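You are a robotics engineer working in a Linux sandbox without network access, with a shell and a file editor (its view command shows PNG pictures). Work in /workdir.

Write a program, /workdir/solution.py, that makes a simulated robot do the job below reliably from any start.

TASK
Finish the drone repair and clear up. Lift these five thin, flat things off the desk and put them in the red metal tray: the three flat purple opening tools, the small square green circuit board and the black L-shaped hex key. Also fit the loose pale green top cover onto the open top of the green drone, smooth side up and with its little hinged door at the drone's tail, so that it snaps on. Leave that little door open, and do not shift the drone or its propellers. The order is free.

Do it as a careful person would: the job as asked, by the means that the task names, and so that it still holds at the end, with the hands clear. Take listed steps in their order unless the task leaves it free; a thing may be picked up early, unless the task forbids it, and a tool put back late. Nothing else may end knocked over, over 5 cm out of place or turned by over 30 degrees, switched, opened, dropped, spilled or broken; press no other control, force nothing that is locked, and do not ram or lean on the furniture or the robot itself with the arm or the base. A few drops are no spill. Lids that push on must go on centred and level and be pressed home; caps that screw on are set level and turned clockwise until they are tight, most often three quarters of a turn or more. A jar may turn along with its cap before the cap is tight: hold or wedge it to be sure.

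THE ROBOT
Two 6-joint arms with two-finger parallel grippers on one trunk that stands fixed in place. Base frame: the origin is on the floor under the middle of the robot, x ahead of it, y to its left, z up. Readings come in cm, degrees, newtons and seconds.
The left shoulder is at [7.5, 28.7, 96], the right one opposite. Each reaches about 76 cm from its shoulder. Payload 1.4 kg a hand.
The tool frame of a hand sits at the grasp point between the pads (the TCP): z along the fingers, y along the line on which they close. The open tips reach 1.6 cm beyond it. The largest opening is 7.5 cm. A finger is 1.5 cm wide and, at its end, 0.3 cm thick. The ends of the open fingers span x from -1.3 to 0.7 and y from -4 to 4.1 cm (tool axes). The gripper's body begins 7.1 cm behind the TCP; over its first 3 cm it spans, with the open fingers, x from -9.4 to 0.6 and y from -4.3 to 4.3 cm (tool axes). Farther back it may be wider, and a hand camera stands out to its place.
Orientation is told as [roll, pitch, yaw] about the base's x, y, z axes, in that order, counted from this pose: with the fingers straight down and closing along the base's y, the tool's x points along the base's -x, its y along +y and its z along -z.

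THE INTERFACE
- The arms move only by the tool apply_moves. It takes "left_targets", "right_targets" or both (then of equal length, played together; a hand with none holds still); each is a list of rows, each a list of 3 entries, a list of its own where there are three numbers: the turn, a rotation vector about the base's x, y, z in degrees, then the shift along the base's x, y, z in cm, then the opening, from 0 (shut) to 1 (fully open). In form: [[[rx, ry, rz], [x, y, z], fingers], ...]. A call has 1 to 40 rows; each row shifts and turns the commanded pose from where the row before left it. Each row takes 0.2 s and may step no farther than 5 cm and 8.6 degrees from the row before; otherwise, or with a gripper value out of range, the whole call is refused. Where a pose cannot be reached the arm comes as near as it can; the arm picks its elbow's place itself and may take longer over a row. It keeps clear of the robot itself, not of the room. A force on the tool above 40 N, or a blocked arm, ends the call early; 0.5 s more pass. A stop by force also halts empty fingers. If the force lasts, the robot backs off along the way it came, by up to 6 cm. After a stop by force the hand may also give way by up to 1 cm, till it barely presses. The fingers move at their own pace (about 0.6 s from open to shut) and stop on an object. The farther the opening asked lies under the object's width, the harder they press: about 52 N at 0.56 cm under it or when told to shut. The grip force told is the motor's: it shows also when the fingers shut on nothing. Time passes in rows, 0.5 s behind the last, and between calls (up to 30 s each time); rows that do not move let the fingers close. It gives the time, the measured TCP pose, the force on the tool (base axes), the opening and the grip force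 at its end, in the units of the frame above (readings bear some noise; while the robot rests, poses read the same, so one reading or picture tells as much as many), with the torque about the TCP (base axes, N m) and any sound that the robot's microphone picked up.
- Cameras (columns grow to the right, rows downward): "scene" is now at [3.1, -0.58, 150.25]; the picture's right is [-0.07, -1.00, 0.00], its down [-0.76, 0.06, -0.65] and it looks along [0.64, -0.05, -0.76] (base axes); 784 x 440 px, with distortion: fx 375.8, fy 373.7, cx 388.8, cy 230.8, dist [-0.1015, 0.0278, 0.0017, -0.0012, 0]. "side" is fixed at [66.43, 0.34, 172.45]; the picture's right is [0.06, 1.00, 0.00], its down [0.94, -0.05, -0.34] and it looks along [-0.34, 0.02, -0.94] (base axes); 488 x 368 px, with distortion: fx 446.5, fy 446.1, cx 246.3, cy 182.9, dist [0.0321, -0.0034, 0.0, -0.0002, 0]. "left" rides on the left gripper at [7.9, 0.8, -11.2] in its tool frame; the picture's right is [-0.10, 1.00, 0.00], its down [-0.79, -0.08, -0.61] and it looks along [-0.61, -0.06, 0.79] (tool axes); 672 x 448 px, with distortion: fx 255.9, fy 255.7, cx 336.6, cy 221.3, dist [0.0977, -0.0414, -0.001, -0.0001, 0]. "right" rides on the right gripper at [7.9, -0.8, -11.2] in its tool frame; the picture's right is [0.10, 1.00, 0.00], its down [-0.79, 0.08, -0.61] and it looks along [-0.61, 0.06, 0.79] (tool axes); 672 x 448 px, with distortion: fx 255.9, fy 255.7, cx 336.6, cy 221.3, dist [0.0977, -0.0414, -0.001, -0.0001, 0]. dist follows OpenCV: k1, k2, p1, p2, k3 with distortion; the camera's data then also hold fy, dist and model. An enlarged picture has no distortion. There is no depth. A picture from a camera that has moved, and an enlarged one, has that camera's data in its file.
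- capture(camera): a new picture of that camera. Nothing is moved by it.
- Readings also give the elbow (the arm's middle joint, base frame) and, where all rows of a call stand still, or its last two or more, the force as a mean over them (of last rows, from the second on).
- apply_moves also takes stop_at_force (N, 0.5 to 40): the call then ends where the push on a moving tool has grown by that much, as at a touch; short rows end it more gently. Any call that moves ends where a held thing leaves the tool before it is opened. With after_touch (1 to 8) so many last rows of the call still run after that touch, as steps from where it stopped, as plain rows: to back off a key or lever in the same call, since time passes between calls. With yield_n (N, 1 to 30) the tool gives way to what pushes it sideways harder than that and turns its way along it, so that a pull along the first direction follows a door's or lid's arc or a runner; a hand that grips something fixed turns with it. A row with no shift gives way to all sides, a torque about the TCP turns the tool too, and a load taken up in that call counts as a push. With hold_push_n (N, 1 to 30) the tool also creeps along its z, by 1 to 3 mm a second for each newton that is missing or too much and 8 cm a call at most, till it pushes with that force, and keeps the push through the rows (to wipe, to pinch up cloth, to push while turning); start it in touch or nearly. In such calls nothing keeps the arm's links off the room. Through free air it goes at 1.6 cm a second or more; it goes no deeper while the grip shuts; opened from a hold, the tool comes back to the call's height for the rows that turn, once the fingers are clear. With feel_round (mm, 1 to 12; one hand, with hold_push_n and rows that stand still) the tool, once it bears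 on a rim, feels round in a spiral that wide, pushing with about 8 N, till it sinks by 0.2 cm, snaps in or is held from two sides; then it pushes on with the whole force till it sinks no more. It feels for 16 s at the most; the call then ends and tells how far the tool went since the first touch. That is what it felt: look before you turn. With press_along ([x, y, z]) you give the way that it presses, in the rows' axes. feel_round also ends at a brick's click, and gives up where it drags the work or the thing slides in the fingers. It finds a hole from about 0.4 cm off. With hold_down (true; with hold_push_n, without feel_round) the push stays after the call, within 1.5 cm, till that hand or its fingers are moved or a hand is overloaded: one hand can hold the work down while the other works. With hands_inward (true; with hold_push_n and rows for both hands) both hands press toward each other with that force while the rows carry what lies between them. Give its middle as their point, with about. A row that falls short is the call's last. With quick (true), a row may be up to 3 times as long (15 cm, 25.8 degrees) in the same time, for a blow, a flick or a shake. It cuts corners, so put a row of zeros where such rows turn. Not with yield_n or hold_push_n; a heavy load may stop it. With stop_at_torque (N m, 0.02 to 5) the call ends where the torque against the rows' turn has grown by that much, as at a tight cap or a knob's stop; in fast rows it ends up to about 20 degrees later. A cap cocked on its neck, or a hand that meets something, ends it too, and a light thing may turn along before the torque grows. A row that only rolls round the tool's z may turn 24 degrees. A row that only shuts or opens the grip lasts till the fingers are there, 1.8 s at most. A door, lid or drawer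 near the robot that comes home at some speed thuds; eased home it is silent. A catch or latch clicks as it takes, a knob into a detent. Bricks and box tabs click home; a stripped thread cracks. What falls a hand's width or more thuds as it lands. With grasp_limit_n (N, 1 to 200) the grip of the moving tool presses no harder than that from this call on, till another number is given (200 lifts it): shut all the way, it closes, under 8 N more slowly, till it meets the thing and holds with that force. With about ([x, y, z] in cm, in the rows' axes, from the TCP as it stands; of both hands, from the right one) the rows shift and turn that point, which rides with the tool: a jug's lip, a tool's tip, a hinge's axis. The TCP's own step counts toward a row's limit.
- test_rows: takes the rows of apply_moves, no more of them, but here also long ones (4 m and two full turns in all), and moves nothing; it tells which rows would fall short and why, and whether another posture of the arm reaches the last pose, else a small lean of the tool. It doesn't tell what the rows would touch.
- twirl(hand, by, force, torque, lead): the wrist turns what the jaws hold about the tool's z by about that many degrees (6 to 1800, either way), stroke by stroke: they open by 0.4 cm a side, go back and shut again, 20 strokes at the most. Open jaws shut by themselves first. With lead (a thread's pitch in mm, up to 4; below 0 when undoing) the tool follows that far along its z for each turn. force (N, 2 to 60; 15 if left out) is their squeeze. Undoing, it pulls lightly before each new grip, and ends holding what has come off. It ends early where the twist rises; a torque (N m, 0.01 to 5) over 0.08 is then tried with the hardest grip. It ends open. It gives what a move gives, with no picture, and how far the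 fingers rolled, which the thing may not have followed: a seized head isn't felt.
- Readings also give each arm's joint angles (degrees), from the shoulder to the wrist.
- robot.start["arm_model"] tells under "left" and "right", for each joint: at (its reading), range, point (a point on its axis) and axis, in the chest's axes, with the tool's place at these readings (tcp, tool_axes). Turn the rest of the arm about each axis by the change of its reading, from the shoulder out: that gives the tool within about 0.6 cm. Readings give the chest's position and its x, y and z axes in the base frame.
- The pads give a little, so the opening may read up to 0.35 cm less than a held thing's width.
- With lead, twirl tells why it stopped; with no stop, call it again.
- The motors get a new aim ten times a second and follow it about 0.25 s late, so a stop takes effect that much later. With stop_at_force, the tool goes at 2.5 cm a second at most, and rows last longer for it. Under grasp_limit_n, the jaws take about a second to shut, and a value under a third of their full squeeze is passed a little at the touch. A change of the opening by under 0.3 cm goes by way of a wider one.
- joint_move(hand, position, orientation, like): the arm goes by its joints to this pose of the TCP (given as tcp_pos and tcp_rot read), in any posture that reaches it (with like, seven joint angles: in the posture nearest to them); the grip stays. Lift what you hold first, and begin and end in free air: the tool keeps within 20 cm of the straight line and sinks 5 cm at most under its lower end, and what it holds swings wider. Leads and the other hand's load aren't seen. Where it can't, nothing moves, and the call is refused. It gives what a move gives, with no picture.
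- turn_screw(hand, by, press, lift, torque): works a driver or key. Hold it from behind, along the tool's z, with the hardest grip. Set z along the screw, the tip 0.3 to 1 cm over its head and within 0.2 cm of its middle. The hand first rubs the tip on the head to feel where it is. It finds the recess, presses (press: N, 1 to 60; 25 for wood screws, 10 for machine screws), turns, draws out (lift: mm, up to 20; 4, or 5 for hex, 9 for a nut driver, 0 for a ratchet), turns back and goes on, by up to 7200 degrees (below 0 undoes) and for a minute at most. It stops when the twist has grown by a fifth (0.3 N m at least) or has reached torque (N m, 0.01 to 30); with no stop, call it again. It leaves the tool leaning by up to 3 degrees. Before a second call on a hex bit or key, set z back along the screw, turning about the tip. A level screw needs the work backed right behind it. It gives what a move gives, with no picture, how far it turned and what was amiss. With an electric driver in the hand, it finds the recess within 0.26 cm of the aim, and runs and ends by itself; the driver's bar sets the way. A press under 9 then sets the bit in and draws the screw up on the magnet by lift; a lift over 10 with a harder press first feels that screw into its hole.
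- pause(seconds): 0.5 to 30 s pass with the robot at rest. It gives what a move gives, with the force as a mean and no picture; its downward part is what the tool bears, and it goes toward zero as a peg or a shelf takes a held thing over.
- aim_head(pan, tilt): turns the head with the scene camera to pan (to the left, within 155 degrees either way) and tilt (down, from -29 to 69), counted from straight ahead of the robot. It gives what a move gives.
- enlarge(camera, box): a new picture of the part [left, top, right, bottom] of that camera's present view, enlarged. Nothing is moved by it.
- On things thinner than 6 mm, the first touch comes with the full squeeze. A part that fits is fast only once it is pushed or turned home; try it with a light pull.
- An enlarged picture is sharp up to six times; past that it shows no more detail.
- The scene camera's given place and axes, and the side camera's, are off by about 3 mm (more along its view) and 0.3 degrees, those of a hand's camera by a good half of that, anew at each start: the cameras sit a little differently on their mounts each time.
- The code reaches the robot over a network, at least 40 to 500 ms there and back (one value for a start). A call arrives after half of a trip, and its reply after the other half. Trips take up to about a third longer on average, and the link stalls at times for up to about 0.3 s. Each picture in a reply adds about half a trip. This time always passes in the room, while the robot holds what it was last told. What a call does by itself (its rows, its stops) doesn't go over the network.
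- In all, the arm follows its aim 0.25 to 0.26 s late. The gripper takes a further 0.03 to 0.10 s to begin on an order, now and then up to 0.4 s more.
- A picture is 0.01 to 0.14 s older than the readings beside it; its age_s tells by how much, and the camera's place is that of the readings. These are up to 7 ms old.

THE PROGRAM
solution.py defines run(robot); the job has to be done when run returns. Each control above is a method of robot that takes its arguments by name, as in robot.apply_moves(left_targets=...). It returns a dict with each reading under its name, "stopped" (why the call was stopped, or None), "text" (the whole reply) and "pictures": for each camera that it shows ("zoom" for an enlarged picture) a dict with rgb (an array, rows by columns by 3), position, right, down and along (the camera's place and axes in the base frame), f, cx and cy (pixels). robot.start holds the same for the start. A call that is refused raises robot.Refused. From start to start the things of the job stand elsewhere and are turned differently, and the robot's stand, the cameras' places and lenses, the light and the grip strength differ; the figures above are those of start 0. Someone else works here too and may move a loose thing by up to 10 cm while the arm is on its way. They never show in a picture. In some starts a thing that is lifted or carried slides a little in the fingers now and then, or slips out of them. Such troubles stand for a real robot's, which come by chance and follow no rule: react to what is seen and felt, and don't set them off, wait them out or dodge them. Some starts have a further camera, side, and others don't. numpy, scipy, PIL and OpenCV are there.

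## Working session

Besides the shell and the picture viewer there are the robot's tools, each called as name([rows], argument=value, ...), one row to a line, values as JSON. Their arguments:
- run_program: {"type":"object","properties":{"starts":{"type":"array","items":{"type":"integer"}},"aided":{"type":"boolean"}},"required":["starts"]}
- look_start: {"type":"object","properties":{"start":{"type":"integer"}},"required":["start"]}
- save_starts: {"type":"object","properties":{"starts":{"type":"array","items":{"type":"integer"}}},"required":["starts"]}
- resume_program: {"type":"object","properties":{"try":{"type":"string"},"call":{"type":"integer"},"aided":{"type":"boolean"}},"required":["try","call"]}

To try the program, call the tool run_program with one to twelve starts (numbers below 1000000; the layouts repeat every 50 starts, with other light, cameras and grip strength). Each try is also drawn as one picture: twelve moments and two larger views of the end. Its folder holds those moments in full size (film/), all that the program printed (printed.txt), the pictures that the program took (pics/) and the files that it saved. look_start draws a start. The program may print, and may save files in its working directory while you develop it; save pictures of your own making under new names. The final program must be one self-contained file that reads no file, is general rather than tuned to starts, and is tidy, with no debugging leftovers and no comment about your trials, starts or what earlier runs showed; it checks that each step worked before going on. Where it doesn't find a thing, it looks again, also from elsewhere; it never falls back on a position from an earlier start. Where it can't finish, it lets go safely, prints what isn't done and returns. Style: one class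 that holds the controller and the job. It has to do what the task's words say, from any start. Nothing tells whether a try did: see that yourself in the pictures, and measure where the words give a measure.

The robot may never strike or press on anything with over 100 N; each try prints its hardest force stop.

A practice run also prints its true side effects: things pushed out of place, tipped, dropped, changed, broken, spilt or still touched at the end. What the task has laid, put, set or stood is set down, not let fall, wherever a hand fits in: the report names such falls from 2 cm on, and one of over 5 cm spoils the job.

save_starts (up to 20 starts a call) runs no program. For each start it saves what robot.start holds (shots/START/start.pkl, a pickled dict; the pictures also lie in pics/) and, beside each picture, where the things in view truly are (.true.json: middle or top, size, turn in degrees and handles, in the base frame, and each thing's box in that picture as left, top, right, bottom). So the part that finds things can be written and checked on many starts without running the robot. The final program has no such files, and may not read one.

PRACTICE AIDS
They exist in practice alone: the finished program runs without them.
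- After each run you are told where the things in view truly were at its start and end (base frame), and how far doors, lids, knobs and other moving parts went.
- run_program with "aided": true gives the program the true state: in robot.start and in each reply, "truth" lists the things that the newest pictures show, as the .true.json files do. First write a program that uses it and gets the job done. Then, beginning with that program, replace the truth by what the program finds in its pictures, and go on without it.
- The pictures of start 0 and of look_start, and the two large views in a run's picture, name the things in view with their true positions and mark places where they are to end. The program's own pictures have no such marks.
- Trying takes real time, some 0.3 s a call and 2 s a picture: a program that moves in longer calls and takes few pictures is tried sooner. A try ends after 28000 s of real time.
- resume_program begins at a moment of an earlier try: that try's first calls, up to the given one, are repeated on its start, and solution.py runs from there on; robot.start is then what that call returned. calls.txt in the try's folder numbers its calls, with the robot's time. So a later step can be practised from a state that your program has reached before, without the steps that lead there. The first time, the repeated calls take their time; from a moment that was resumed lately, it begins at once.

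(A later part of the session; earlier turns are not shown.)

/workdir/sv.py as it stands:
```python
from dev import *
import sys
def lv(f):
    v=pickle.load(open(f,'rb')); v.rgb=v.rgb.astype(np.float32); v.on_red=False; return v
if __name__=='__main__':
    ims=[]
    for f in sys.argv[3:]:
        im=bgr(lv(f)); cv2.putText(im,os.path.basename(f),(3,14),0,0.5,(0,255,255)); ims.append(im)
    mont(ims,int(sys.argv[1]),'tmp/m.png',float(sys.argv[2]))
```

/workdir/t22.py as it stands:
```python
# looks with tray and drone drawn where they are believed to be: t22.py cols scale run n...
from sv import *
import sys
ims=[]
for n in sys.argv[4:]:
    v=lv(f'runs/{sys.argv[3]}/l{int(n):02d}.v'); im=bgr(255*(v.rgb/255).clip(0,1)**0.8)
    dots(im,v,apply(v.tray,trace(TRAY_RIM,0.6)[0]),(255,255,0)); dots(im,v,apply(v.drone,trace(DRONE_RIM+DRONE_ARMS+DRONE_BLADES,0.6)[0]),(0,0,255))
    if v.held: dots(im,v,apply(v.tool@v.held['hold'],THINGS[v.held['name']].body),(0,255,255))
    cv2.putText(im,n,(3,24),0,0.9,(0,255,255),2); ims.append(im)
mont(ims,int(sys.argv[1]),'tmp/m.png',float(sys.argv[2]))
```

View /workdir/tmp/m.png

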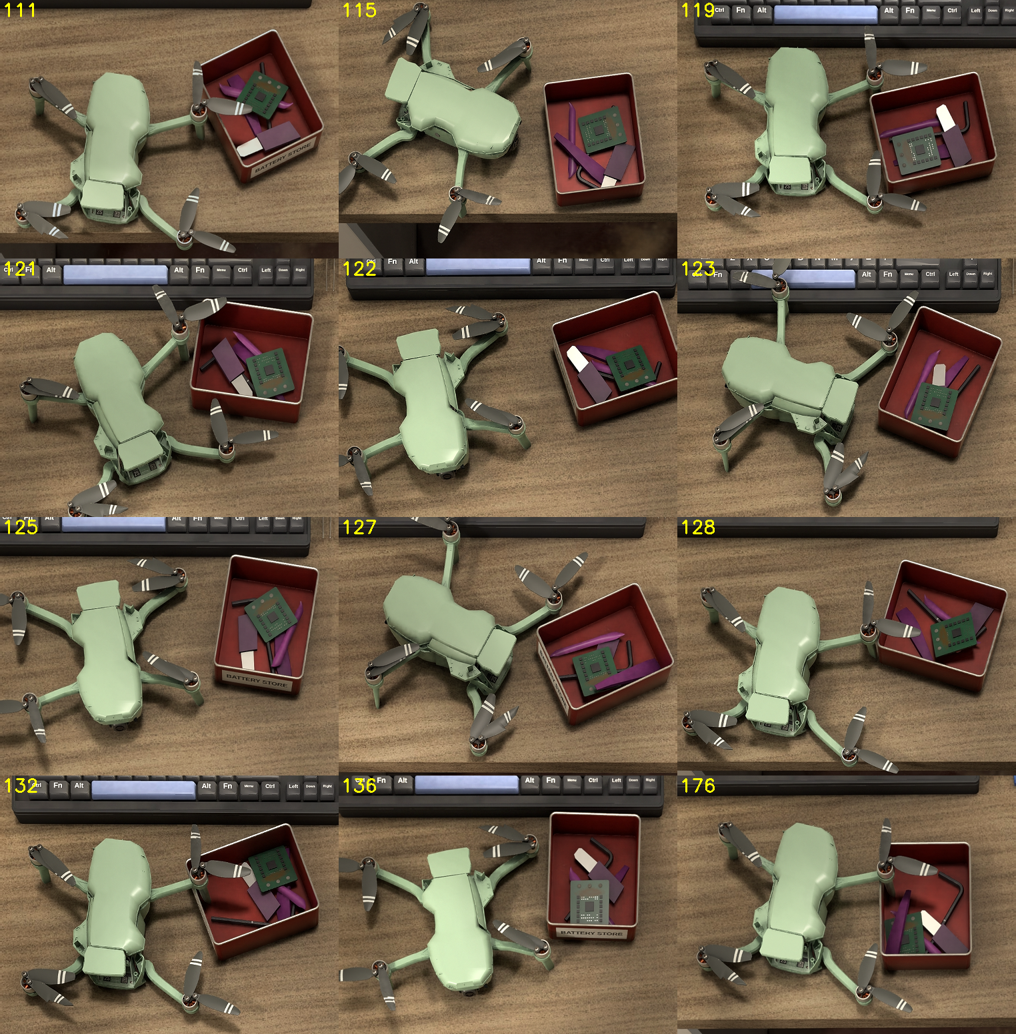

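```bash
cd /workdir && python3 t22.py 2 1.0 053_start134 38 39 40 41; for f in runs/0[3-5]*/log.txt; do grep -H "plan cover.*SLIDE" $f | cut -c6-140; done
```

```text
030_start17/log.txt:  42 L02 plan cover left SLIDE 47.77 26.45 76.29 h-88 t-0 s0 by [3.  5.2 0. ]
030_start59/log.txt:  37 L02 plan cover left SLIDE 53.14 31.60 76.30 h-88 t-0 s0 by [-4.5   7.79  0.  ]
030_start66/log.txt:  41 L02 plan cover left SLIDE 43.05 32.49 76.31 h-88 t-0 s0 by [-0.69  3.94  0.  ]
030_start67/log.txt:  43 L02 plan cover left SLIDE 47.25 26.68 76.29 h-87 t-0 s0 by [3.  5.2 0. ]
031_start59/log.txt:  33 L02 plan cover left SLIDE 53.14 31.61 76.30 h-88 t-0 s0 by [-4.5   7.79  0.  ]
031_start66/log.txt:  49 L03 plan cover left SLIDE 43.04 32.48 76.30 h-88 t-0 s0 by [-0.69  3.94  0.  ]
032_start59/log.txt:  33 L02 plan cover left SLIDE 53.14 31.60 76.30 h-88 t-0 s0 by [-4.5   7.79  0.  ]
032_start66/log.txt:  38 L02 plan cover left SLIDE 43.03 32.49 76.30 h-88 t-0 s0 by [-0.69  3.94  0.  ]
033_start22/log.txt: 317 L37 plan cover left SLIDE 47.84 31.99 76.30 h93 t-0 s0 by [-1.56  8.86  0.  ]
033_start24/log.txt: 286 L32 plan cover left SLIDE 47.87 26.67 76.29 h-86 t-0 s0 by [-0.69  3.94  0.  ]
033_start24/log.txt: 434 L48 plan cover left SLIDE 47.32 27.77 76.29 h-27 t-0 s0 by [-2.35 -0.86  0.  ]
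033_start24/log.txt: 468 L51 plan cover left SLIDE 46.91 27.57 76.32 h62 t-0 s0 by [-1.92  1.61  0.  ]
033_start24/log.txt: 505 L54 plan cover left SLIDE 46.57 27.85 76.32 h-118 t10 s0 by [-1.92 -1.61  0.  ]
033_start24/log.txt: 544 L57 plan cover left SLIDE 46.71 27.46 76.37 h-29 t10 s-0 by [-1.92  1.61  0.  ]
033_start24/log.txt: 582 L60 plan cover left SLIDE 45.71 29.80 76.45 h62 t10 s0 by [-1.92  1.61  0.  ]
033_start24/log.txt: 620 L63 plan cover left SLIDE 45.69 30.03 76.37 h-118 t-15 s0 by [-1.92  1.61  0.  ]
033_start24/log.txt: 664 L66 plan cover left SLIDE 45.41 30.44 76.41 h-28 t-15 s0 by [-1.25  2.17  0.  ]
033_start24/log.txt: 700 L69 plan cover left SLIDE 44.18 31.80 76.44 h62 t-15 s0 by [-1.25  2.17  0.  ]
033_start24/log.txt: 774 L74 plan cover left SLIDE 44.46 32.32 76.45 h-28 t20 s0 by [-1.25  2.17  0.  ]
033_start24/log.txt: 809 L77 plan cover left SLIDE 44.08 35.21 76.43 h62 t20 s0 by [-1.25  2.17  0.  ]
033_start24/log.txt: 883 L82 plan cover left SLIDE 43.79 36.32 76.29 h-87 t-0 s0 by [-1.25  2.17  0.  ]
033_start24/log.txt: 921 L85 plan cover left SLIDE 43.88 38.26 76.32 h-58 t-0 s0 by [-1.25  2.17  0.  ]
033_start24/log.txt: 954 L88 plan cover left SLIDE 43.51 40.60 76.31 h2 t-0 s0 by [-0.43  2.46  0.  ]
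033_start24/log.txt: 992 L91 plan cover left SLIDE 43.24 42.51 76.20 h32 t-0 s0 by [-0.43 -2.46  0.  ]
033_start24/log.txt:1028 L94 plan cover left SLIDE 43.35 41.89 76.27 h92 t-0 s0 by [-0.43  2.46  0.  ]
033_start24/log.txt:1064 L97 plan cover left SLIDE 43.32 43.56 76.29 h122 t-0 s0 by [-0.43 -2.46  0.  ]
033_start24/log.txt:1100 L100 plan cover left SLIDE 44.06 41.87 76.43 h-88 t10 s0 by [-1.25 -2.17  0.  ]
033_start24/log.txt:1146 L103 plan cover left SLIDE 44.25 41.69 76.40 h-58 t10 s0 by [-1.25 -2.17  0.  ]
033_start24/log.txt:1219 L108 plan cover left SLIDE 44.38 41.83 76.35 h2 t10 s0 by [-1.25 -2.17  0.  ]
033_start24/log.txt:1257 L111 plan cover left SLIDE 44.30 41.78 76.40 h33 t10 s0 by [-1.25  2.17  0.  ]
033_start24/log.txt:1291 L114 plan cover left SLIDE 43.61 43.04 76.39 h94 t10 s0 by [-1.25 -2.17  0.  ]
033_start24/log.txt:1328 L117 plan cover left SLIDE 43.50 42.71 76.39 h123 t10 s0 by [-1.25 -2.17  0.  ]
033_start24/log.txt:1367 L120 plan cover left SLIDE 43.74 42.42 76.51 h-88 t-15 s0 by [-1.25 -2.17  0.  ]
033_start24/log.txt:1409 L123 plan cover left SLIDE 43.48 42.14 76.43 h-58 t-15 s0 by [-1.25  2.17  0.  ]
033_start24/log.txt:1443 L126 plan cover left SLIDE 42.73 43.86 76.33 h2 t-15 s0 by [-0.43 -2.46  0.  ]
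033_start24/log.txt:1480 L129 plan cover left SLIDE 42.70 43.42 76.31 h31 t-15 s0 by [-0.43 -2.46  0.  ]
033_start24/log.txt:1561 L136 plan cover left SLIDE 43.05 43.01 76.41 h90 t-15 s-0 by [-0.43 -2.46  0.  ]
033_start24/log.txt:1599 L139 plan cover left SLIDE 43.49 41.79 76.41 h120 t-15 s0 by [-0.43 -2.46  0.  ]
033_start24/log.txt:1637 L142 plan cover left SLIDE 44.50 40.50 76.55 h-30 t30 s0 by [-1.25  2.17  0.  ]
033_start24/log.txt:1679 L145 plan cover left SLIDE 44.42 42.74 76.51 h60 t30 s0 by [-1.25 -2.17  0.  ]
033_start24/log.txt:1716 L148 plan cover left SLIDE 44.34 41.62 76.40 h-90 t20 s0 by [-1.25 -2.17  0.  ]
033_start24/log.txt:1760 L151 plan cover left SLIDE 44.55 41.35 76.50 h-60 t20 s0 by [-1.25 -2.17  0.  ]
033_start24/log.txt:1799 L154 plan cover left SLIDE 44.76 41.47 76.59 h-0 t20 s0 by [-1.25 -2.17  0.  ]
033_start24/log.txt:1836 L157 plan cover left SLIDE 44.78 41.41 76.46 h29 t20 s0 by [-1.25 -2.17  0.  ]
033_start25/log.txt: 321 L40 plan cover left SLIDE 47.26 31.87 76.29 h-87 t-0 s0 by [-1.04  5.91  0.  ]
033_start27/log.txt: 380 L32 plan cover left SLIDE 52.23 26.33 76.29 h-87 t-0 s0 by [-1.25  2.17  0.  ]
033_start27/log.txt: 414 L35 plan cover left SLIDE 52.15 28.22 76.09 h91 t-0 s0 by [-1.25  2.17  0.  ]
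033_start27/log.txt: 450 L38 plan cover left SLIDE 51.82 30.16 76.17 h-89 t10 s0 by [-1.25  2.17  0.  ]
033_start27/log.txt: 487 L41 plan cover left SLIDE 52.20 32.42 76.16 h-0 t10 s0 by [-1.25  2.17  0.  ]
033_start27/log.txt: 522 L44 plan cover left SLIDE 51.49 35.26 76.21 h76 t10 s-0 by [-1.25  2.17  0.  ]
033_start27/log.txt: 557 L47 plan cover left SLIDE 50.78 38.09 76.24 h-104 t-15 s0 by [-1.25  2.17  0.  ]
033_start27/log.txt: 596 L50 plan cover left SLIDE 51.40 39.40 76.31 h-14 t20 s0 by [-2.5  0.   0. ]
033_start27/log.txt: 632 L53 plan cover left SLIDE 50.66 40.10 76.31 h76 t20 s0 by [-2.35  0.86  0.  ]
033_start27/log.txt: 828 L63 plan cover left SLIDE 50.23 40.13 76.29 h-73 t-0 s0 by [-2.5  0.   0. ]
033_start27/log.txt: 864 L66 plan cover left SLIDE 49.85 40.09 76.09 h-44 t-0 s0 by [-2.35  0.86  0.  ]
033_start27/log.txt: 898 L69 plan cover left SLIDE 49.14 40.94 76.10 h-14 t-0 s0 by [-2.35  0.86  0.  ]
033_start27/log.txt: 929 L72 plan cover left SLIDE 47.74 42.12 76.14 h16 t-0 s0 by [-1.92  1.61  0.  ]
033_start27/log.txt: 962 L75 plan cover left SLIDE 46.35 43.72 76.07 h47 t-0 s0 by [-0.43  2.46  0.  ]
033_start27/log.txt: 992 L78 plan cover left SLIDE 46.17 45.65 76.15 h106 t-0 s0 by [-0.43 -2.46  0.  ]
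033_start27/log.txt:1026 L81 plan cover left SLIDE 46.42 45.06 76.19 h136 t-0 s0 by [-0.43 -2.46  0.  ]
033_start27/log.txt:1061 L84 plan cover left SLIDE 47.16 43.93 76.22 h-73 t10 s0 by [-1.25 -2.17  0.  ]
033_start27/log.txt:1218 L92 plan cover left SLIDE 47.40 43.62 76.35 h-43 t10 s0 by [-1.25 -2.17  0.  ]
033_start27/log.txt:1250 L95 plan cover left SLIDE 47.55 43.61 76.28 h17 t10 s0 by [-1.25 -2.17  0.  ]
033_start27/log.txt:1282 L98 plan cover left SLIDE 47.50 43.31 76.30 h47 t10 s0 by [-1.25  2.17  0.  ]
033_start27/log.txt:1317 L101 plan cover left SLIDE 46.46 46.34 76.14 h108 t10 s-0 by [-0.43 -2.46  0.  ]
033_start27/log.txt:1353 L104 plan cover left SLIDE 46.50 45.97 76.31 h-73 t-15 s-0 by [-0.43 -2.46  0.  ]
033_start27/log.txt:1392 L107 plan cover left SLIDE 46.49 45.47 76.18 h-43 t-15 s-0 by [-0.43 -2.46  0.  ]
033_start27/log.txt:1424 L110 plan cover left SLIDE 46.94 44.35 76.19 h106 t-15 s-0 by [-0.43 -2.46  0.  ]
033_start27/log.txt:1462 L113 plan cover left SLIDE 47.61 43.42 76.29 h136 t-15 s0 by [-1.25 -2.17  0.  ]
033_start27/log.txt:1595 L120 plan cover left SLIDE 48.37 43.32 76.52 h-14 t30 s0 by [-1.92 -1.61  0.  ]
033_start27/log.txt:1629 L123 plan cover left SLIDE 48.40 43.51 76.39 h75 t30 s-0 by [-2.35 -0.86  0.  ]
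033_start27/log.txt:1665 L126 plan cover left SLIDE 48.22 42.92 76.30 h-75 t20 s0 by [-1.92 -1.61  0.  ]
033_start27/log.txt:1707 L129 plan cover left SLIDE 48.25 42.57 76.34 h-46 t20 s0 by [-1.92 -1.61  0.  ]
033_start27/log.txt:1744 L132 plan cover left SLIDE 48.32 42.85 76.41 h14 t20 s0 by [-1.92 -1.61  0.  ]
033_start27/log.txt:1781 L135 plan cover left SLIDE 48.20 42.88 76.34 h44 t20 s0 by [-1.92 -1.61  0.  ]
033_start27/log.txt:1814 L138 plan cover left SLIDE 47.42 42.58 76.38 h133 t10 s0 by [-1.25  2.17  0.  ]
033_start27/log.txt:1847 L141 plan cover left SLIDE 47.02 44.79 76.22 h103 t20 s-0 by [-0.43 -2.46  0.  ]
033_start27/log.txt:1942 L145 plan cover left SLIDE 47.33 44.12 76.29 h-17 t-0 s0 by [-1.25 -2.17  0.  ]
033_start27/log.txt:1976 L148 plan cover left SLIDE 47.29 43.60 76.17 h73 t-0 s0 by [-1.25 -2.17  0.  ]
033_start27/log.txt:2013 L151 plan cover left SLIDE 47.51 43.05 76.17 h-18 t10 s-0 by [-0.43 -2.46  0.  ]
033_start27/log.txt:2049 L154 plan cover left SLIDE 47.52 42.90 76.20 h71 t10 s0 by [-1.25  2.17  0.  ]
034_start20/log.txt: 338 L38 plan cover left SLIDE 52.03 34.23 76.30 h92 t-0 s0 by [-6.5  11.26  0.  ]
034_start20/log.txt: 399 L42 plan cover left SLIDE 50.53 37.15 76.31 h2 t-0 s0 by [-4.5   7.79  0.  ]
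034_start20/log.txt: 506 L52 plan cover left SLIDE 48.24 39.39 76.30 h-5 t-0 s0 by [-2.33  8.69  0.  ]
036_start20/log.txt: 363 L37 plan cover left SLIDE 53.16 31.65 75.00 h92 t-0 s0 by [-6.36  6.36  0.  ]
038_start20/log.txt: 346 L38 plan cover left SLIDE 53.14 32.07 75.16 h92 t20 s0 by [3.83 8.15 0.  ]
038_start20/log.txt: 394 L42 plan cover left SLIDE 56.85 38.49 75.04 h-95 t-0 s0 by [-7.79  4.5   0.  ]
038_start34/log.txt: 449 L44 plan cover left SLIDE 47.16 36.42 76.29 h93 t-0 s0 by [5.32 2.78 0.  ]
038_start35/log.txt: 325 L38 plan cover left SLIDE 47.84 26.97 75.00 h92 t-0 s0 by [4.3  4.19 0.  ]
038_start36/log.txt: 326 L38 plan cover left SLIDE 42.19 31.52 75.00 h93 t-0 s0 by [-1.55  5.8   0.  ]
039_start38/log.txt: 398 L40 plan cover left SLIDE 40.95 35.84 75.00 h-90 t-0 s0 by [0. 4. 0.]
039_start51/log.txt: 361 L42 plan cover left SLIDE 42.52 36.89 75.00 h-88 t-0 s0 by [0. 4. 0.]
039_start57/log.txt: 442 L39 plan cover left SLIDE 47.30 32.38 75.00 h92 t-0 s0 by [3.54 8.27 0.  ]
039_start62/log.txt: 433 L41 plan cover left SLIDE 47.31 36.23 75.00 h-87 t-0 s0 by [1.04 3.86 0.  ]
039_start67/log.txt: 549 L49 plan cover left SLIDE 47.26 26.35 75.00 h93 t-0 s0 by [3.77 4.67 0.  ]
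039_start74/log.txt: 355 L40 plan cover left SLIDE 47.62 27.53 75.00 h-86 t-0 s0 by [-1.04  3.86  0.  ]
040_start13/log.txt:  22 L02 plan cover left SLIDE 42.24 31.64 75.00 h-88 t-0 s0 by [-1.55  5.8   0.  ]
040_start18/log.txt:  25 L02 plan cover left SLIDE 47.22 32.12 75.00 h-87 t-0 s0 by [-2.83  2.83  0.  ]
040_start9/log.txt:  20 L02 plan cover left SLIDE 52.67 31.70 75.00 h92 t-0 s0 by [-4.5   7.79  0.  ]
041_start54/log.txt: 366 L41 plan cover left SLIDE 51.82 32.29 75.00 h-87 t-0 s0 by [-1.04  3.86  0.  ]
041_start56/log.txt: 388 L41 plan cover left SLIDE 52.16 36.46 75.00 h93 t-0 s0 by [-3.57  8.26  0.  ]
044_start59/log.txt: 318 L40 plan cover left SLIDE 53.13 31.28 75.00 h92 t-0 s0 by [-4.5   7.79  0.  ]
045_start63/log.txt: 312 L38 plan cover left SLIDE 42.54 32.31 75.00 h-88 t-0 s0 by [-1.55  5.8   0.  ]
045_start66/log.txt: 398 L40 plan cover left SLIDE 43.03 32.82 75.00 h-88 t-0 s0 by [1.66 5.77 0.  ]
045_start68/log.txt: 450 L40 plan cover left SLIDE 47.59 31.72 75.00 h-88 t-0 s0 by [-2.83  2.83  0.  ]
046_start72/log.txt: 355 L38 plan cover left SLIDE 47.45 31.76 76.30 h92 t-0 s0 by [-2.33  8.69  0.  ]
046_start75/log.txt: 357 L40 plan cover left SLIDE 47.42 31.86 75.00 h92 t-0 s0 by [-1.04  3.86  0.  ]
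047_start101/log.txt: 356 L38 plan cover left SLIDE 42.91 37.91 75.00 h-88 t-0 s0 by [0. 4. 0.]
047_start112/log.txt: 417 L41 plan cover left SLIDE 46.67 37.39 75.00 h-87 t-0 s0 by [2.   3.46 0.  ]
047_start117/log.txt: 415 L36 plan cover left SLIDE 47.35 26.40 75.00 h-88 t-0 s0 by [3.81 4.64 0.  ]
047_start120/log.txt: 301 L38 plan cover left SLIDE 52.24 31.12 75.15 h93 t20 s-0 by [4.92 7.53 0.  ]
047_start120/log.txt: 368 L43 plan cover left SLIDE 56.95 35.36 75.15 h70 t20 s0 by [-7.79  4.5   0.  ]
047_start86/log.txt: 389 L40 plan cover left SLIDE 42.36 31.29 75.00 h93 t-0 s0 by [-1.55  5.8   0.  ]
047_start86/log.txt: 841 L82 plan cover left SLIDE 41.05 35.18 75.00 h94 t-0 s0 by [-3.86  1.04  0.  ]
048_start107/log.txt: 381 L43 plan cover left SLIDE 47.84 31.29 75.00 h92 t-0 s0 by [2.35 8.69 0.  ]
048_start116/log.txt: 307 L38 plan cover left SLIDE 43.21 32.45 75.00 h-88 t-0 s0 by [1.63 5.77 0.  ]
048_start118/log.txt: 424 L45 plan cover left SLIDE 47.72 32.06 75.00 h93 t-0 s0 by [-2.83  2.83  0.  ]
048_start75/log.txt: 318 L38 plan cover left SLIDE 47.41 31.86 75.00 h92 t-0 s0 by [-1.04  3.86  0.  ]
048_start86/log.txt: 350 L38 plan cover left SLIDE 42.36 31.28 75.00 h93 t-0 s0 by [-1.55  5.8   0.  ]
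049_start104/log.txt: 369 L41 plan cover left SLIDE 52.17 30.92 75.00 h92 t-0 s0 by [-1.04  3.86  0.  ]
049_start84/log.txt: 410 L46 plan cover left SLIDE 47.55 36.89 76.30 h93 t-0 s0 by [5.31 2.79 0.  ]
049_start84/log.txt: 445 L50 plan cover left SLIDE 52.02 38.78 75.00 h76 t-0 s0 by [-4.5   7.79  0.  ]
050_start154/log.txt: 476 L43 plan cover left SLIDE 52.60 31.18 75.00 h93 t-0 s0 by [-3.   5.2  0. ]
051_start106/log.txt: 353 L46 plan cover left SLIDE 52.50 36.68 75.00 h92 t-0 s0 by [-3.51  8.29  0.  ]
051_start109/log.txt: 255 L38 plan cover left SLIDE 52.33 31.95 75.00 h-88 t-0 s0 by [-4.5   7.79  0.  ]
051_start113/log.txt: 322 L40 plan cover left SLIDE 42.39 32.41 75.00 h-87 t-0 s0 by [-1.55  5.8   0.  ]
051_start124/log.txt: 294 L38 plan cover left SLIDE 47.88 27.52 75.00 h-87 t-0 s0 by [-1.04  3.86  0.  ]
051_start85/log.txt: 267 L38 plan cover left SLIDE 47.53 26.05 75.00 h92 t-0 s0 by [4.31 4.18 0.  ]
052_start122/log.txt: 316 L41 plan cover left SLIDE 47.00 31.94 76.30 h93 t-0 s0 by [-2.33  8.69  0.  ]
052_start125/log.txt: 320 L42 plan cover left SLIDE 48.28 31.99 75.00 h92 t-0 s0 by [-1.04  3.86  0.  ]
052_start136/log.txt: 283 L38 plan cover left SLIDE 42.21 31.07 75.00 h92 t-0 s0 by [-1.55  5.8   0.  ]
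053_start134/log.txt: 259 L38 plan cover left SLIDE 47.60 36.85 76.30 h92 t-0 s0 by [5.33 2.75 0.  ]
053_start134/log.txt: 291 L42 plan cover left SLIDE 50.61 39.28 75.06 h57 t10 s0 by [3.23 2.36 0.  ]
053_start157/log.txt: 257 L38 plan cover left SLIDE 47.52 31.49 75.00 h92 t-0 s0 by [3.58 8.26 0.  ]
053_start166/log.txt: 424 L50 plan cover left SLIDE 42.84 32.15 75.00 h-88 t-0 s0 by [1.66 5.77 0.  ]
053_start168/log.txt: 298 L43 plan cover left SLIDE 47.22 31.35 75.00 h93 t-0 s0 by [-2.83  2.83  0.  ]
```

View /workdir/tmp/m.png

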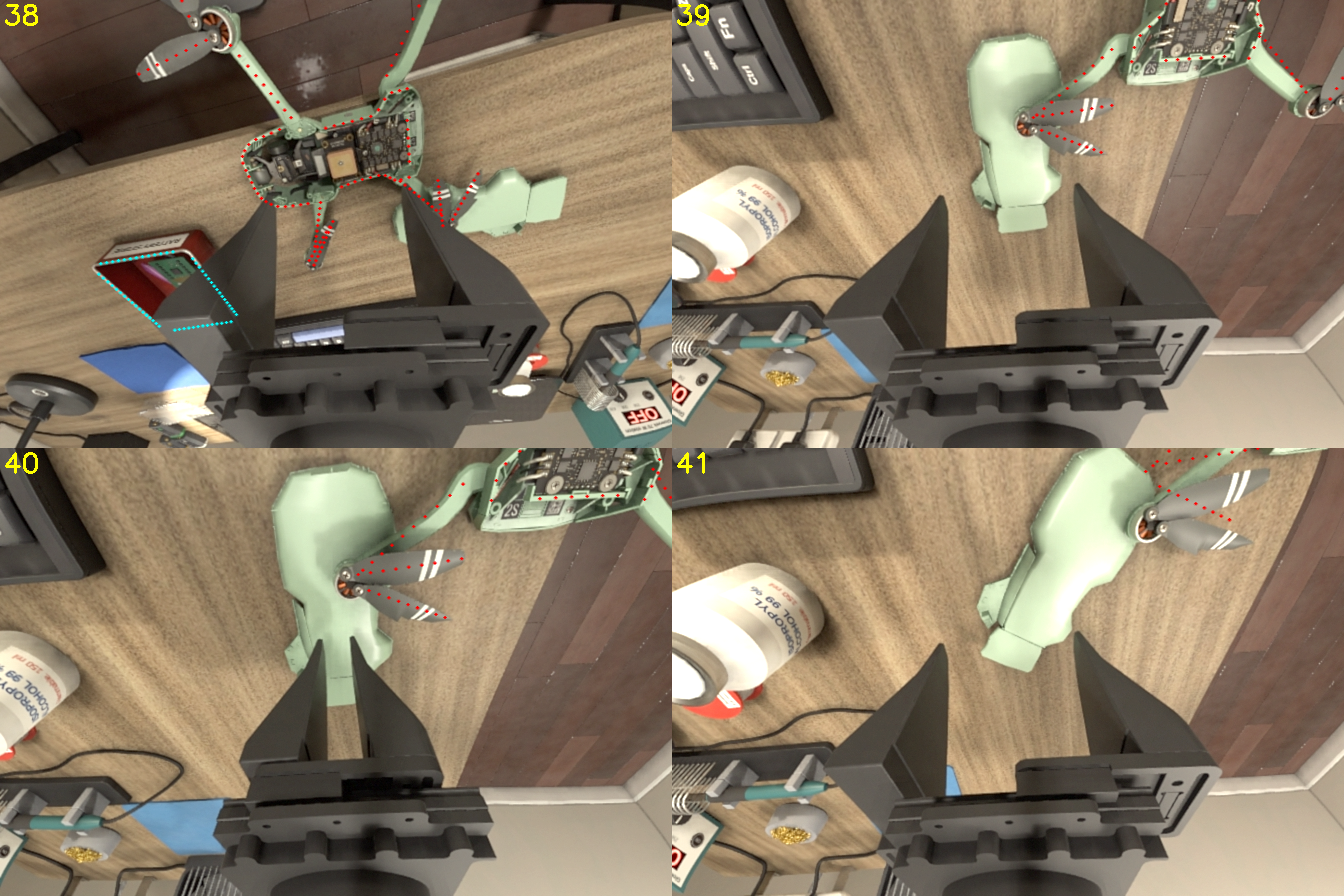

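```bash
cd /workdir && for r in 038_start34 049_start84 038_start20 047_start120 051_start85 038_start35 047_start117 053_start166 053_start157; do echo == $r; grep -E "stock drone|L[0-9]+ drone|plan cover|drag|stock cover" runs/$r/log.txt | cut -c1-170 | head -9; done
```

```text
== 038_start34
   8 L00 stock drone 0.93 [37.03 24.86 74.99 | -0.2 -0.2 -90.3]
   8 L00 stock cover 0.73 [46.83 34.90 75.00 | 0.0 -0.1 -87.4]
  75 L04 stock drone 0.93 [37.03 24.86 74.99 | -0.2 -0.2 -90.3]
  75 L04 stock cover 0.72 [46.83 34.90 75.00 | 0.0 -0.1 -87.4]
 190 L14 stock drone 0.93 [37.03 24.86 74.99 | -0.2 -0.2 -90.3]
 190 L14 stock cover 0.71 [46.83 34.90 75.00 | 0.0 -0.1 -87.4]
 449 L44 drone 0.99 [37.10 24.86 74.84 | 0.4 -0.1 -90.3]
 449 L44 plan cover left SLIDE 47.16 36.42 76.29 h93 t-0 s0 by [5.32 2.78 0.  ]
 478 L46 drag [5.32 2.78 0.  ] [ 5.68  2.59 -0.  ] 47.03 36.36 76.19 h92 t-0 s-0 -> 52.70 38.91 76.18 h92 t-2 s1 lag [-0.6   2.49 -0.51 -2.07  1.62  0.01]
== 049_start84
   8 L00 stock drone 0.97 [37.37 25.22 75.00 | -0.0 -0.0 -90.1]
   8 L00 stock cover 0.74 [47.22 35.37 75.00 | -0.0 -0.0 -87.5]
 119 L12 stock drone 0.97 [37.37 25.22 75.00 | -0.0 -0.0 -90.1]
 119 L12 stock cover 0.75 [47.22 35.37 75.00 | -0.0 -0.0 -87.5]
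 224 L23 stock drone 0.97 [37.37 25.22 75.00 | 0.0 -0.0 -90.1]
 224 L23 stock cover 0.76 [47.22 35.37 75.00 | -0.0 -0.0 -87.5]
 410 L46 drone 0.94 [37.37 25.27 74.98 | 0.1 -0.0 -90.2]
 410 L46 plan cover left SLIDE 47.55 36.89 76.30 h93 t-0 s0 by [5.31 2.79 0.  ]
 433 L48 drag [5.31 2.79 0.  ] [ 5.29  2.43 -0.  ] 47.41 36.85 76.36 h92 t-0 s-0 -> 52.63 39.20 76.31 h91 t-3 s3 lag [-0.84  2.32 -0.37 -4.23  2.21  0.25]
== 038_start20
   6 L00 stock drone 0.96 [45.23 16.80 75.01 | -0.1 0.2 -178.3]
   6 L00 stock cover 0.84 [52.80 30.44 75.00 | -0.0 0.0 -87.8]
 346 L38 drone 0.89 [45.25 16.81 75.01 | 0.3 0.1 -178.2]
 346 L38 plan cover left SLIDE 53.14 32.07 75.16 h92 t20 s0 by [3.83 8.15 0.  ]
 394 L42 drone 0.85 [45.35 16.95 74.99 | 0.5 0.1 -177.4]
 394 L42 plan cover left SLIDE 56.85 38.49 75.04 h-95 t-0 s0 by [-7.79  4.5   0.  ]
 441 L46 drone 0.89 [45.33 17.00 75.02 | -0.3 -0.1 -177.5]
 441 L46 plan cover left 50.26 41.66 75.08 h92 t-0 s0 op7.2 cost 1.0/3.2 -> 45.68 16.63 78.29 h2 t-2 s1
== 047_start120
   8 L00 stock drone 0.84 [44.46 16.03 74.99 | 0.1 -0.3 -178.2]
   8 L00 stock cover 0.71 [51.92 29.48 75.00 | 0.0 -0.1 -87.2]
 301 L38 drone 0.95 [44.57 16.01 74.71 | 0.2 -0.0 -178.2]
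 301 L38 plan cover left SLIDE 52.24 31.12 75.15 h93 t20 s-0 by [4.92 7.53 0.  ]
 346 L41 stock cover 0.68 [55.94 33.99 75.00 | 0.0 -0.1 -110.4]
 368 L43 drone 0.94 [44.57 16.03 74.71 | 0.0 -0.0 -178.1]
 368 L43 plan cover left SLIDE 56.95 35.36 75.15 h70 t20 s0 by [-7.79  4.5   0.  ]
 409 L47 drone 0.97 [44.57 16.02 74.71 | 0.0 -0.1 -178.2]
 409 L47 plan cover left 49.90 38.28 75.00 h75 t-0 s0 op7.2 cost 1.0/3.2 -> 44.88 15.68 78.19 h2 t-3 s1
== 051_start85
   8 L00 stock drone 0.99 [39.05 10.10 75.00 | -0.1 -0.0 -89.6]
   8 L00 stock cover 0.80 [47.17 24.84 75.00 | 0.0 -0.0 -88.0]
 267 L38 drone 0.85 [39.06 10.14 74.96 | 0.1 -0.0 -89.7]
 267 L38 plan cover left SLIDE 47.53 26.05 75.00 h92 t-0 s0 by [4.31 4.18 0.  ]
 304 L42 drone 0.86 [39.03 10.14 75.00 | -0.3 0.1 -89.7]
 304 L42 plan cover left 51.82 29.12 75.00 h90 t-0 s0 op7.2 cost 2.0/4.2 -> 39.39 10.42 78.29 h90 t-3 s1
== 038_start35
   8 L00 stock drone 0.98 [39.37 10.99 74.99 | -0.1 -0.0 -89.6]
   8 L00 stock cover 0.81 [47.49 25.76 75.00 | -0.0 0.0 -87.9]
 325 L38 drone 0.95 [39.39 11.03 74.95 | -0.1 0.1 -89.6]
 325 L38 plan cover left SLIDE 47.84 26.97 75.00 h92 t-0 s0 by [4.3  4.19 0.  ]
 368 L42 drone 0.94 [39.37 11.03 74.98 | -0.3 0.1 -89.6]
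 368 L42 plan cover left 52.27 30.21 75.00 h89 t-0 s0 op7.2 cost 2.0/4.2 -> 39.76 11.36 78.29 h90 t-3 s2
== 047_start117
   9 L00 stock drone 0.71 [39.08 9.06 74.99 | -0.1 -0.0 -83.5]
   9 L00 stock cover 0.63 [47.03 24.53 74.99 | -0.0 -0.1 -87.5]
 152 L12 stock drone 0.73 [39.08 9.06 74.99 | -0.2 -0.0 -83.5]
 152 L12 stock cover 0.64 [47.03 24.53 74.99 | -0.0 -0.1 -87.5]
 415 L36 drone 0.91 [39.18 8.95 74.73 | -0.3 -0.1 -83.2]
 415 L36 plan cover left SLIDE 47.35 26.40 75.00 h-88 t-0 s0 by [3.81 4.64 0.  ]
 463 L40 drone 0.93 [39.18 8.97 74.74 | -0.2 0.0 -83.2]
 463 L40 plan cover left 51.30 29.60 75.22 h-89 t30 s0 op7.2 cost 2.4/4.6 -> 39.48 9.56 78.45 h-83 t32 s-2
== 053_start166
   9 L00 stock drone 0.99 [40.74 12.06 75.00 | -0.1 -0.0 -59.9]
   9 L00 stock cover 0.91 [42.51 30.29 75.00 | -0.0 -0.0 -87.6]
  57 L04 stock drone 0.99 [40.74 12.06 75.00 | -0.1 -0.0 -59.9]
  57 L04 stock cover 0.87 [42.51 30.29 75.00 | -0.0 -0.0 -87.6]
 159 L15 stock drone 1.00 [40.74 12.06 75.00 | -0.1 -0.0 -59.9]
 159 L15 stock cover 0.88 [42.51 30.28 75.00 | -0.0 -0.0 -87.7]
 255 L27 stock drone 0.99 [40.74 12.06 75.00 | -0.1 -0.0 -59.9]
 255 L27 stock cover 0.88 [42.51 30.29 75.00 | -0.0 -0.0 -87.7]
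 424 L50 drone 0.75 [40.77 12.07 74.95 | -0.0 -0.1 -59.9]
== 053_start157
   8 L00 stock drone 0.99 [42.73 13.13 74.99 | -0.0 -0.1 -160.3]
   8 L00 stock cover 0.76 [47.17 30.28 75.00 | -0.0 -0.0 -87.8]
 257 L38 drone 0.94 [42.77 13.15 74.93 | -0.3 -0.4 -160.4]
 257 L38 plan cover left SLIDE 47.52 31.49 75.00 h92 t-0 s0 by [3.58 8.26 0.  ]
 295 L42 drone 0.92 [42.78 13.16 74.91 | 0.2 -0.1 -160.3]
 295 L42 plan cover left 50.73 38.60 75.06 h92 t10 s0 op7.2 cost 1.1/3.3 -> 43.48 13.05 78.34 h19 t7 s1
```

```bash
cd /workdir && grep -nE "cover|SETBACK|EVENT|drone|seated|down|arms|lifted|examined" runs/053_start137/log.txt | cut -c1-170 | sed -n 3,90p; cat runs/053_start137/printed.txt
```

```text
87: 344 L40 drone 0.96 [39.53 12.07 74.75 | -0.9 0.2 -13.9]
88: 344 L40 plan cover left 41.97 31.47 75.22 h-87 t30 s0 op7.2 cost 2.4/4.6 -> 39.10 12.59 78.24 h-13 t32 s-2
89: 349 L41 spot cover 0.92 [41.56 29.73 74.74 | -0.7 -0.5 -88.2]
90: 358 L42 spot cover 0.98 [41.55 29.73 74.81 | -0.5 -0.3 -88.0]
91: 365 L42 touch cover [42.06 31.95 76.73 | 179.6 30.1 91.6] F [-0.9, 0.2, 9.0]
92: 367 L42 shut cover 5.30 [41.98 31.96 76.70 | 179.9 30.2 92.0] F [-0.5, 0.3, 7.6]
93: 367 L43 hold cover 0.90 [-0.02 0.06 -0.16 | -1.9 -2.6 -0.3]
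94: 371 L44 hold cover 0.95 [-0.01 -0.02 0.00 | -0.2 -1.4 0.1]
95: 378 L44 EVENT thud stopped in row 15 (left hand): the held thing left the tool; the commanded pose is now the measured one 39.81 18.51 84.14 h-40 t18 s3
96: 378 L44 SETBACK the left arm stopped in row 15 (left hand): the held thing left the tool; the commanded pose is now the measured one
98: 383 L44 stock cover 0.73 [40.49 21.99 78.33 | -0.0 -0.0 -21.1]
99: 392 L45 examined 0.75 [41.73 21.89 76.99 | -5.1 -26.3 -32.2] [-1.09 10.06 -1.06 | -4.5 -23.7 -17.9]
100: 392 L45 plan cover left 40.56 23.10 76.14 h-32 t26 s-5 op7.2 cost 1.0/1.9 -> 41.88 31.59 75.00 h-88 t-0 s0
101: 397 L46 spot cover 0.92 [41.78 21.78 77.02 | -2.2 -24.9 -32.3]
102: 404 L47 spot cover 0.88 [41.77 21.80 77.09 | -1.9 -25.0 -32.3]
103: 409 L47 touch cover [39.88 23.47 77.91 | -174.7 26.4 148.9] F [0.8, -0.2, 2.0]
104: 411 L47 shut cover 5.39 [39.86 23.42 77.81 | -174.7 26.3 148.9] F [-1.2, 0.2, 1.1]
105: 411 L48 hold cover 0.86 [-0.69 0.13 0.42 | 3.1 1.2 0.2]
106: 414 L49 hold cover 0.88 [0.01 -0.03 0.04 | -0.1 -0.1 0.2]
107: 414 L49 lifted 0.35 0.84
108: 418 L50 hold cover 0.87 [-0.02 0.04 -0.03 | -0.1 -0.3 0.1]
109: 437 L52 drone 0.91 [39.53 12.06 74.73 | -1.1 -0.0 -13.8]
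110: 437 L52 plan cover left 41.90 31.20 75.22 h-88 t30 s0 op7.2 cost 3.4/7.4 -> 39.10 12.59 78.21 h-13 t32 s-3
111: 443 L53 spot cover 0.94 [41.40 29.79 74.76 | -0.6 -0.3 -88.5]
112: 449 L54 spot cover 0.99 [41.38 29.79 74.82 | -0.5 -0.3 -88.5]
113: 453 L54 touch cover [41.84 31.97 76.66 | 179.9 30.1 91.3] F [-1.0, -0.6, 9.8]
114: 456 L54 shut cover 5.31 [41.84 31.93 76.67 | 180.0 30.4 91.5] F [0.7, 1.8, 9.2]
115: 456 L55 hold cover 0.91 [-0.07 0.03 -0.21 | -0.8 -0.9 -1.7]
116: 459 L56 hold cover 0.93 [0.04 0.01 -0.02 | -0.0 0.0 -0.1]
117: 466 L56 EVENT thud stopped in row 15 (left hand): the held thing left the tool; the commanded pose is now the measured one 39.82 19.26 84.19 h-43 t18 s3
118: 466 L56 SETBACK the left arm stopped in row 15 (left hand): the held thing left the tool; the commanded pose is now the measured one
120: 471 L56 stock cover 0.79 [44.30 21.69 76.91 | -38.9 -6.4 18.8]
121: 481 L57 examined 0.80 [43.88 21.51 77.59 | -38.4 -5.6 18.7] [1.10 10.23 -0.55 | -36.0 -4.3 33.1]
122: 481 L57 plan cover left 42.37 21.48 77.37 h39 t28 s-45 op6.5 cost 9.3/10.2 -> 41.74 31.25 75.22 h-89 t30 s-0
123: 487 L58 spot cover 0.65 [44.35 21.39 77.38 | -39.8 -7.0 19.6]
124: 493 L59 spot cover 0.20 [44.75 21.50 77.36 | -39.0 -3.9 21.0]
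125: 493 L59 SETBACK the cover is no longer where it was
127: 502 L59 stock cover 0.73 [44.22 21.37 77.07 | -49.0 3.3 9.9]
128: 512 L60 examined 0.76 [43.91 21.25 77.56 | -48.4 3.9 10.2] [1.18 10.00 -0.58 | -46.2 5.5 24.9]
129: 512 L60 plan cover left 42.35 21.29 77.41 h18 t3 s-48 op6.5 cost 3.0/3.9 -> 41.74 31.31 75.06 h-89 t10 s0
130: 518 L61 spot cover 0.88 [43.98 21.11 77.49 | -49.7 4.5 10.2]
131: 526 L62 spot cover 0.75 [44.01 21.03 77.61 | -49.4 5.0 9.8]
132: 533 L62 touch cover [42.56 21.85 80.38 | -129.1 2.7 -162.1] F [-4.6, 8.6, 24.6]
133: 535 L62 shut cover 5.14 [42.88 21.56 78.42 | -130.7 5.9 -164.1] F [-3.4, 2.7, 14.3]
134: 535 L63 hold cover 0.51 [0.25 0.27 -0.32 | -2.4 -4.5 0.5]
135: 537 L64 hold cover 0.60 [0.26 -0.18 -0.37 | -2.3 -4.5 0.5]
136: 537 L64 lifted 0.19 0.88
137: 543 L65 hold cover 0.51 [0.07 0.10 0.65 | 2.8 -4.3 3.7]
138: 568 L67 drone 0.93 [39.85 11.77 74.78 | -0.9 0.1 -18.1]
139: 568 L67 plan cover left 41.74 31.25 75.22 h-89 t30 s0 op7.2 cost 4.4/6.6 -> 39.46 12.33 78.26 h-17 t32 s-2
140: 574 L68 spot cover 0.92 [41.61 29.97 74.75 | -0.4 -0.4 -88.3]
141: 581 L69 spot cover 0.98 [41.59 29.97 74.82 | -0.4 -0.4 -88.3]
142: 588 L69 touch cover [42.03 32.16 76.62 | 179.6 30.0 91.9] F [-2.5, 0.7, 7.0]
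143: 590 L69 shut cover 5.27 [41.94 32.13 76.60 | 179.9 30.1 92.2] F [0.7, 3.4, 7.1]
144: 590 L70 hold cover 0.90 [-0.00 0.10 -0.27 | -1.5 -1.9 0.3]
145: 594 L71 hold cover 0.90 [0.02 -0.00 -0.04 | 0.0 -0.0 -0.0]
146: 602 L72 hold cover 0.74 [-0.02 -0.01 -0.01 | 0.0 -0.1 -0.0]
147: 602 L72 arms 0.68
148: 609 L73 hold cover 0.85 [-0.02 -0.00 -0.01 | -0.1 -0.0 -0.0]
149: 609 L73 arms 0.77
150: 626 L74 seated 0.74 False [0.02 -0.00 -0.05 | -1.3 2.2 0.4]
151: 636 L74 down False [ 0.06 -0.02 -0.  ]
152: 637 L74 down False [ 0.03 -0.04 -0.11]
153: 639 L74 down False [ 0.05 -0.06 -0.12]
154: 640 L74 down False [ 0.05 -0.05 -0.21]
155: 641 L74 down False [ 0.02 -0.02 -0.01]
156: 642 L74 down False [ 0.03  0.02 -0.04]
157: 643 L74 EVENT snap None 40.42 11.58 79.42 h-28 t-0 s0
158: 643 L74 down True [-0.    0.01 -0.05]
159: 647 L75 seated 0.75 True [0.04 0.01 -0.00 | -0.7 -0.4 0.3]
Setback: the left arm stopped in row 15 (left hand): the held thing left the tool; the commanded pose is now the measured one
Setback: the left arm stopped in row 15 (left hand): the held thing left the tool; the commanded pose is now the measured one
Setback: the cover is no longer where it was
Done: the five things are in the tray and the cover is on the drone.
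snapped True t 653.4 cpu 75
```

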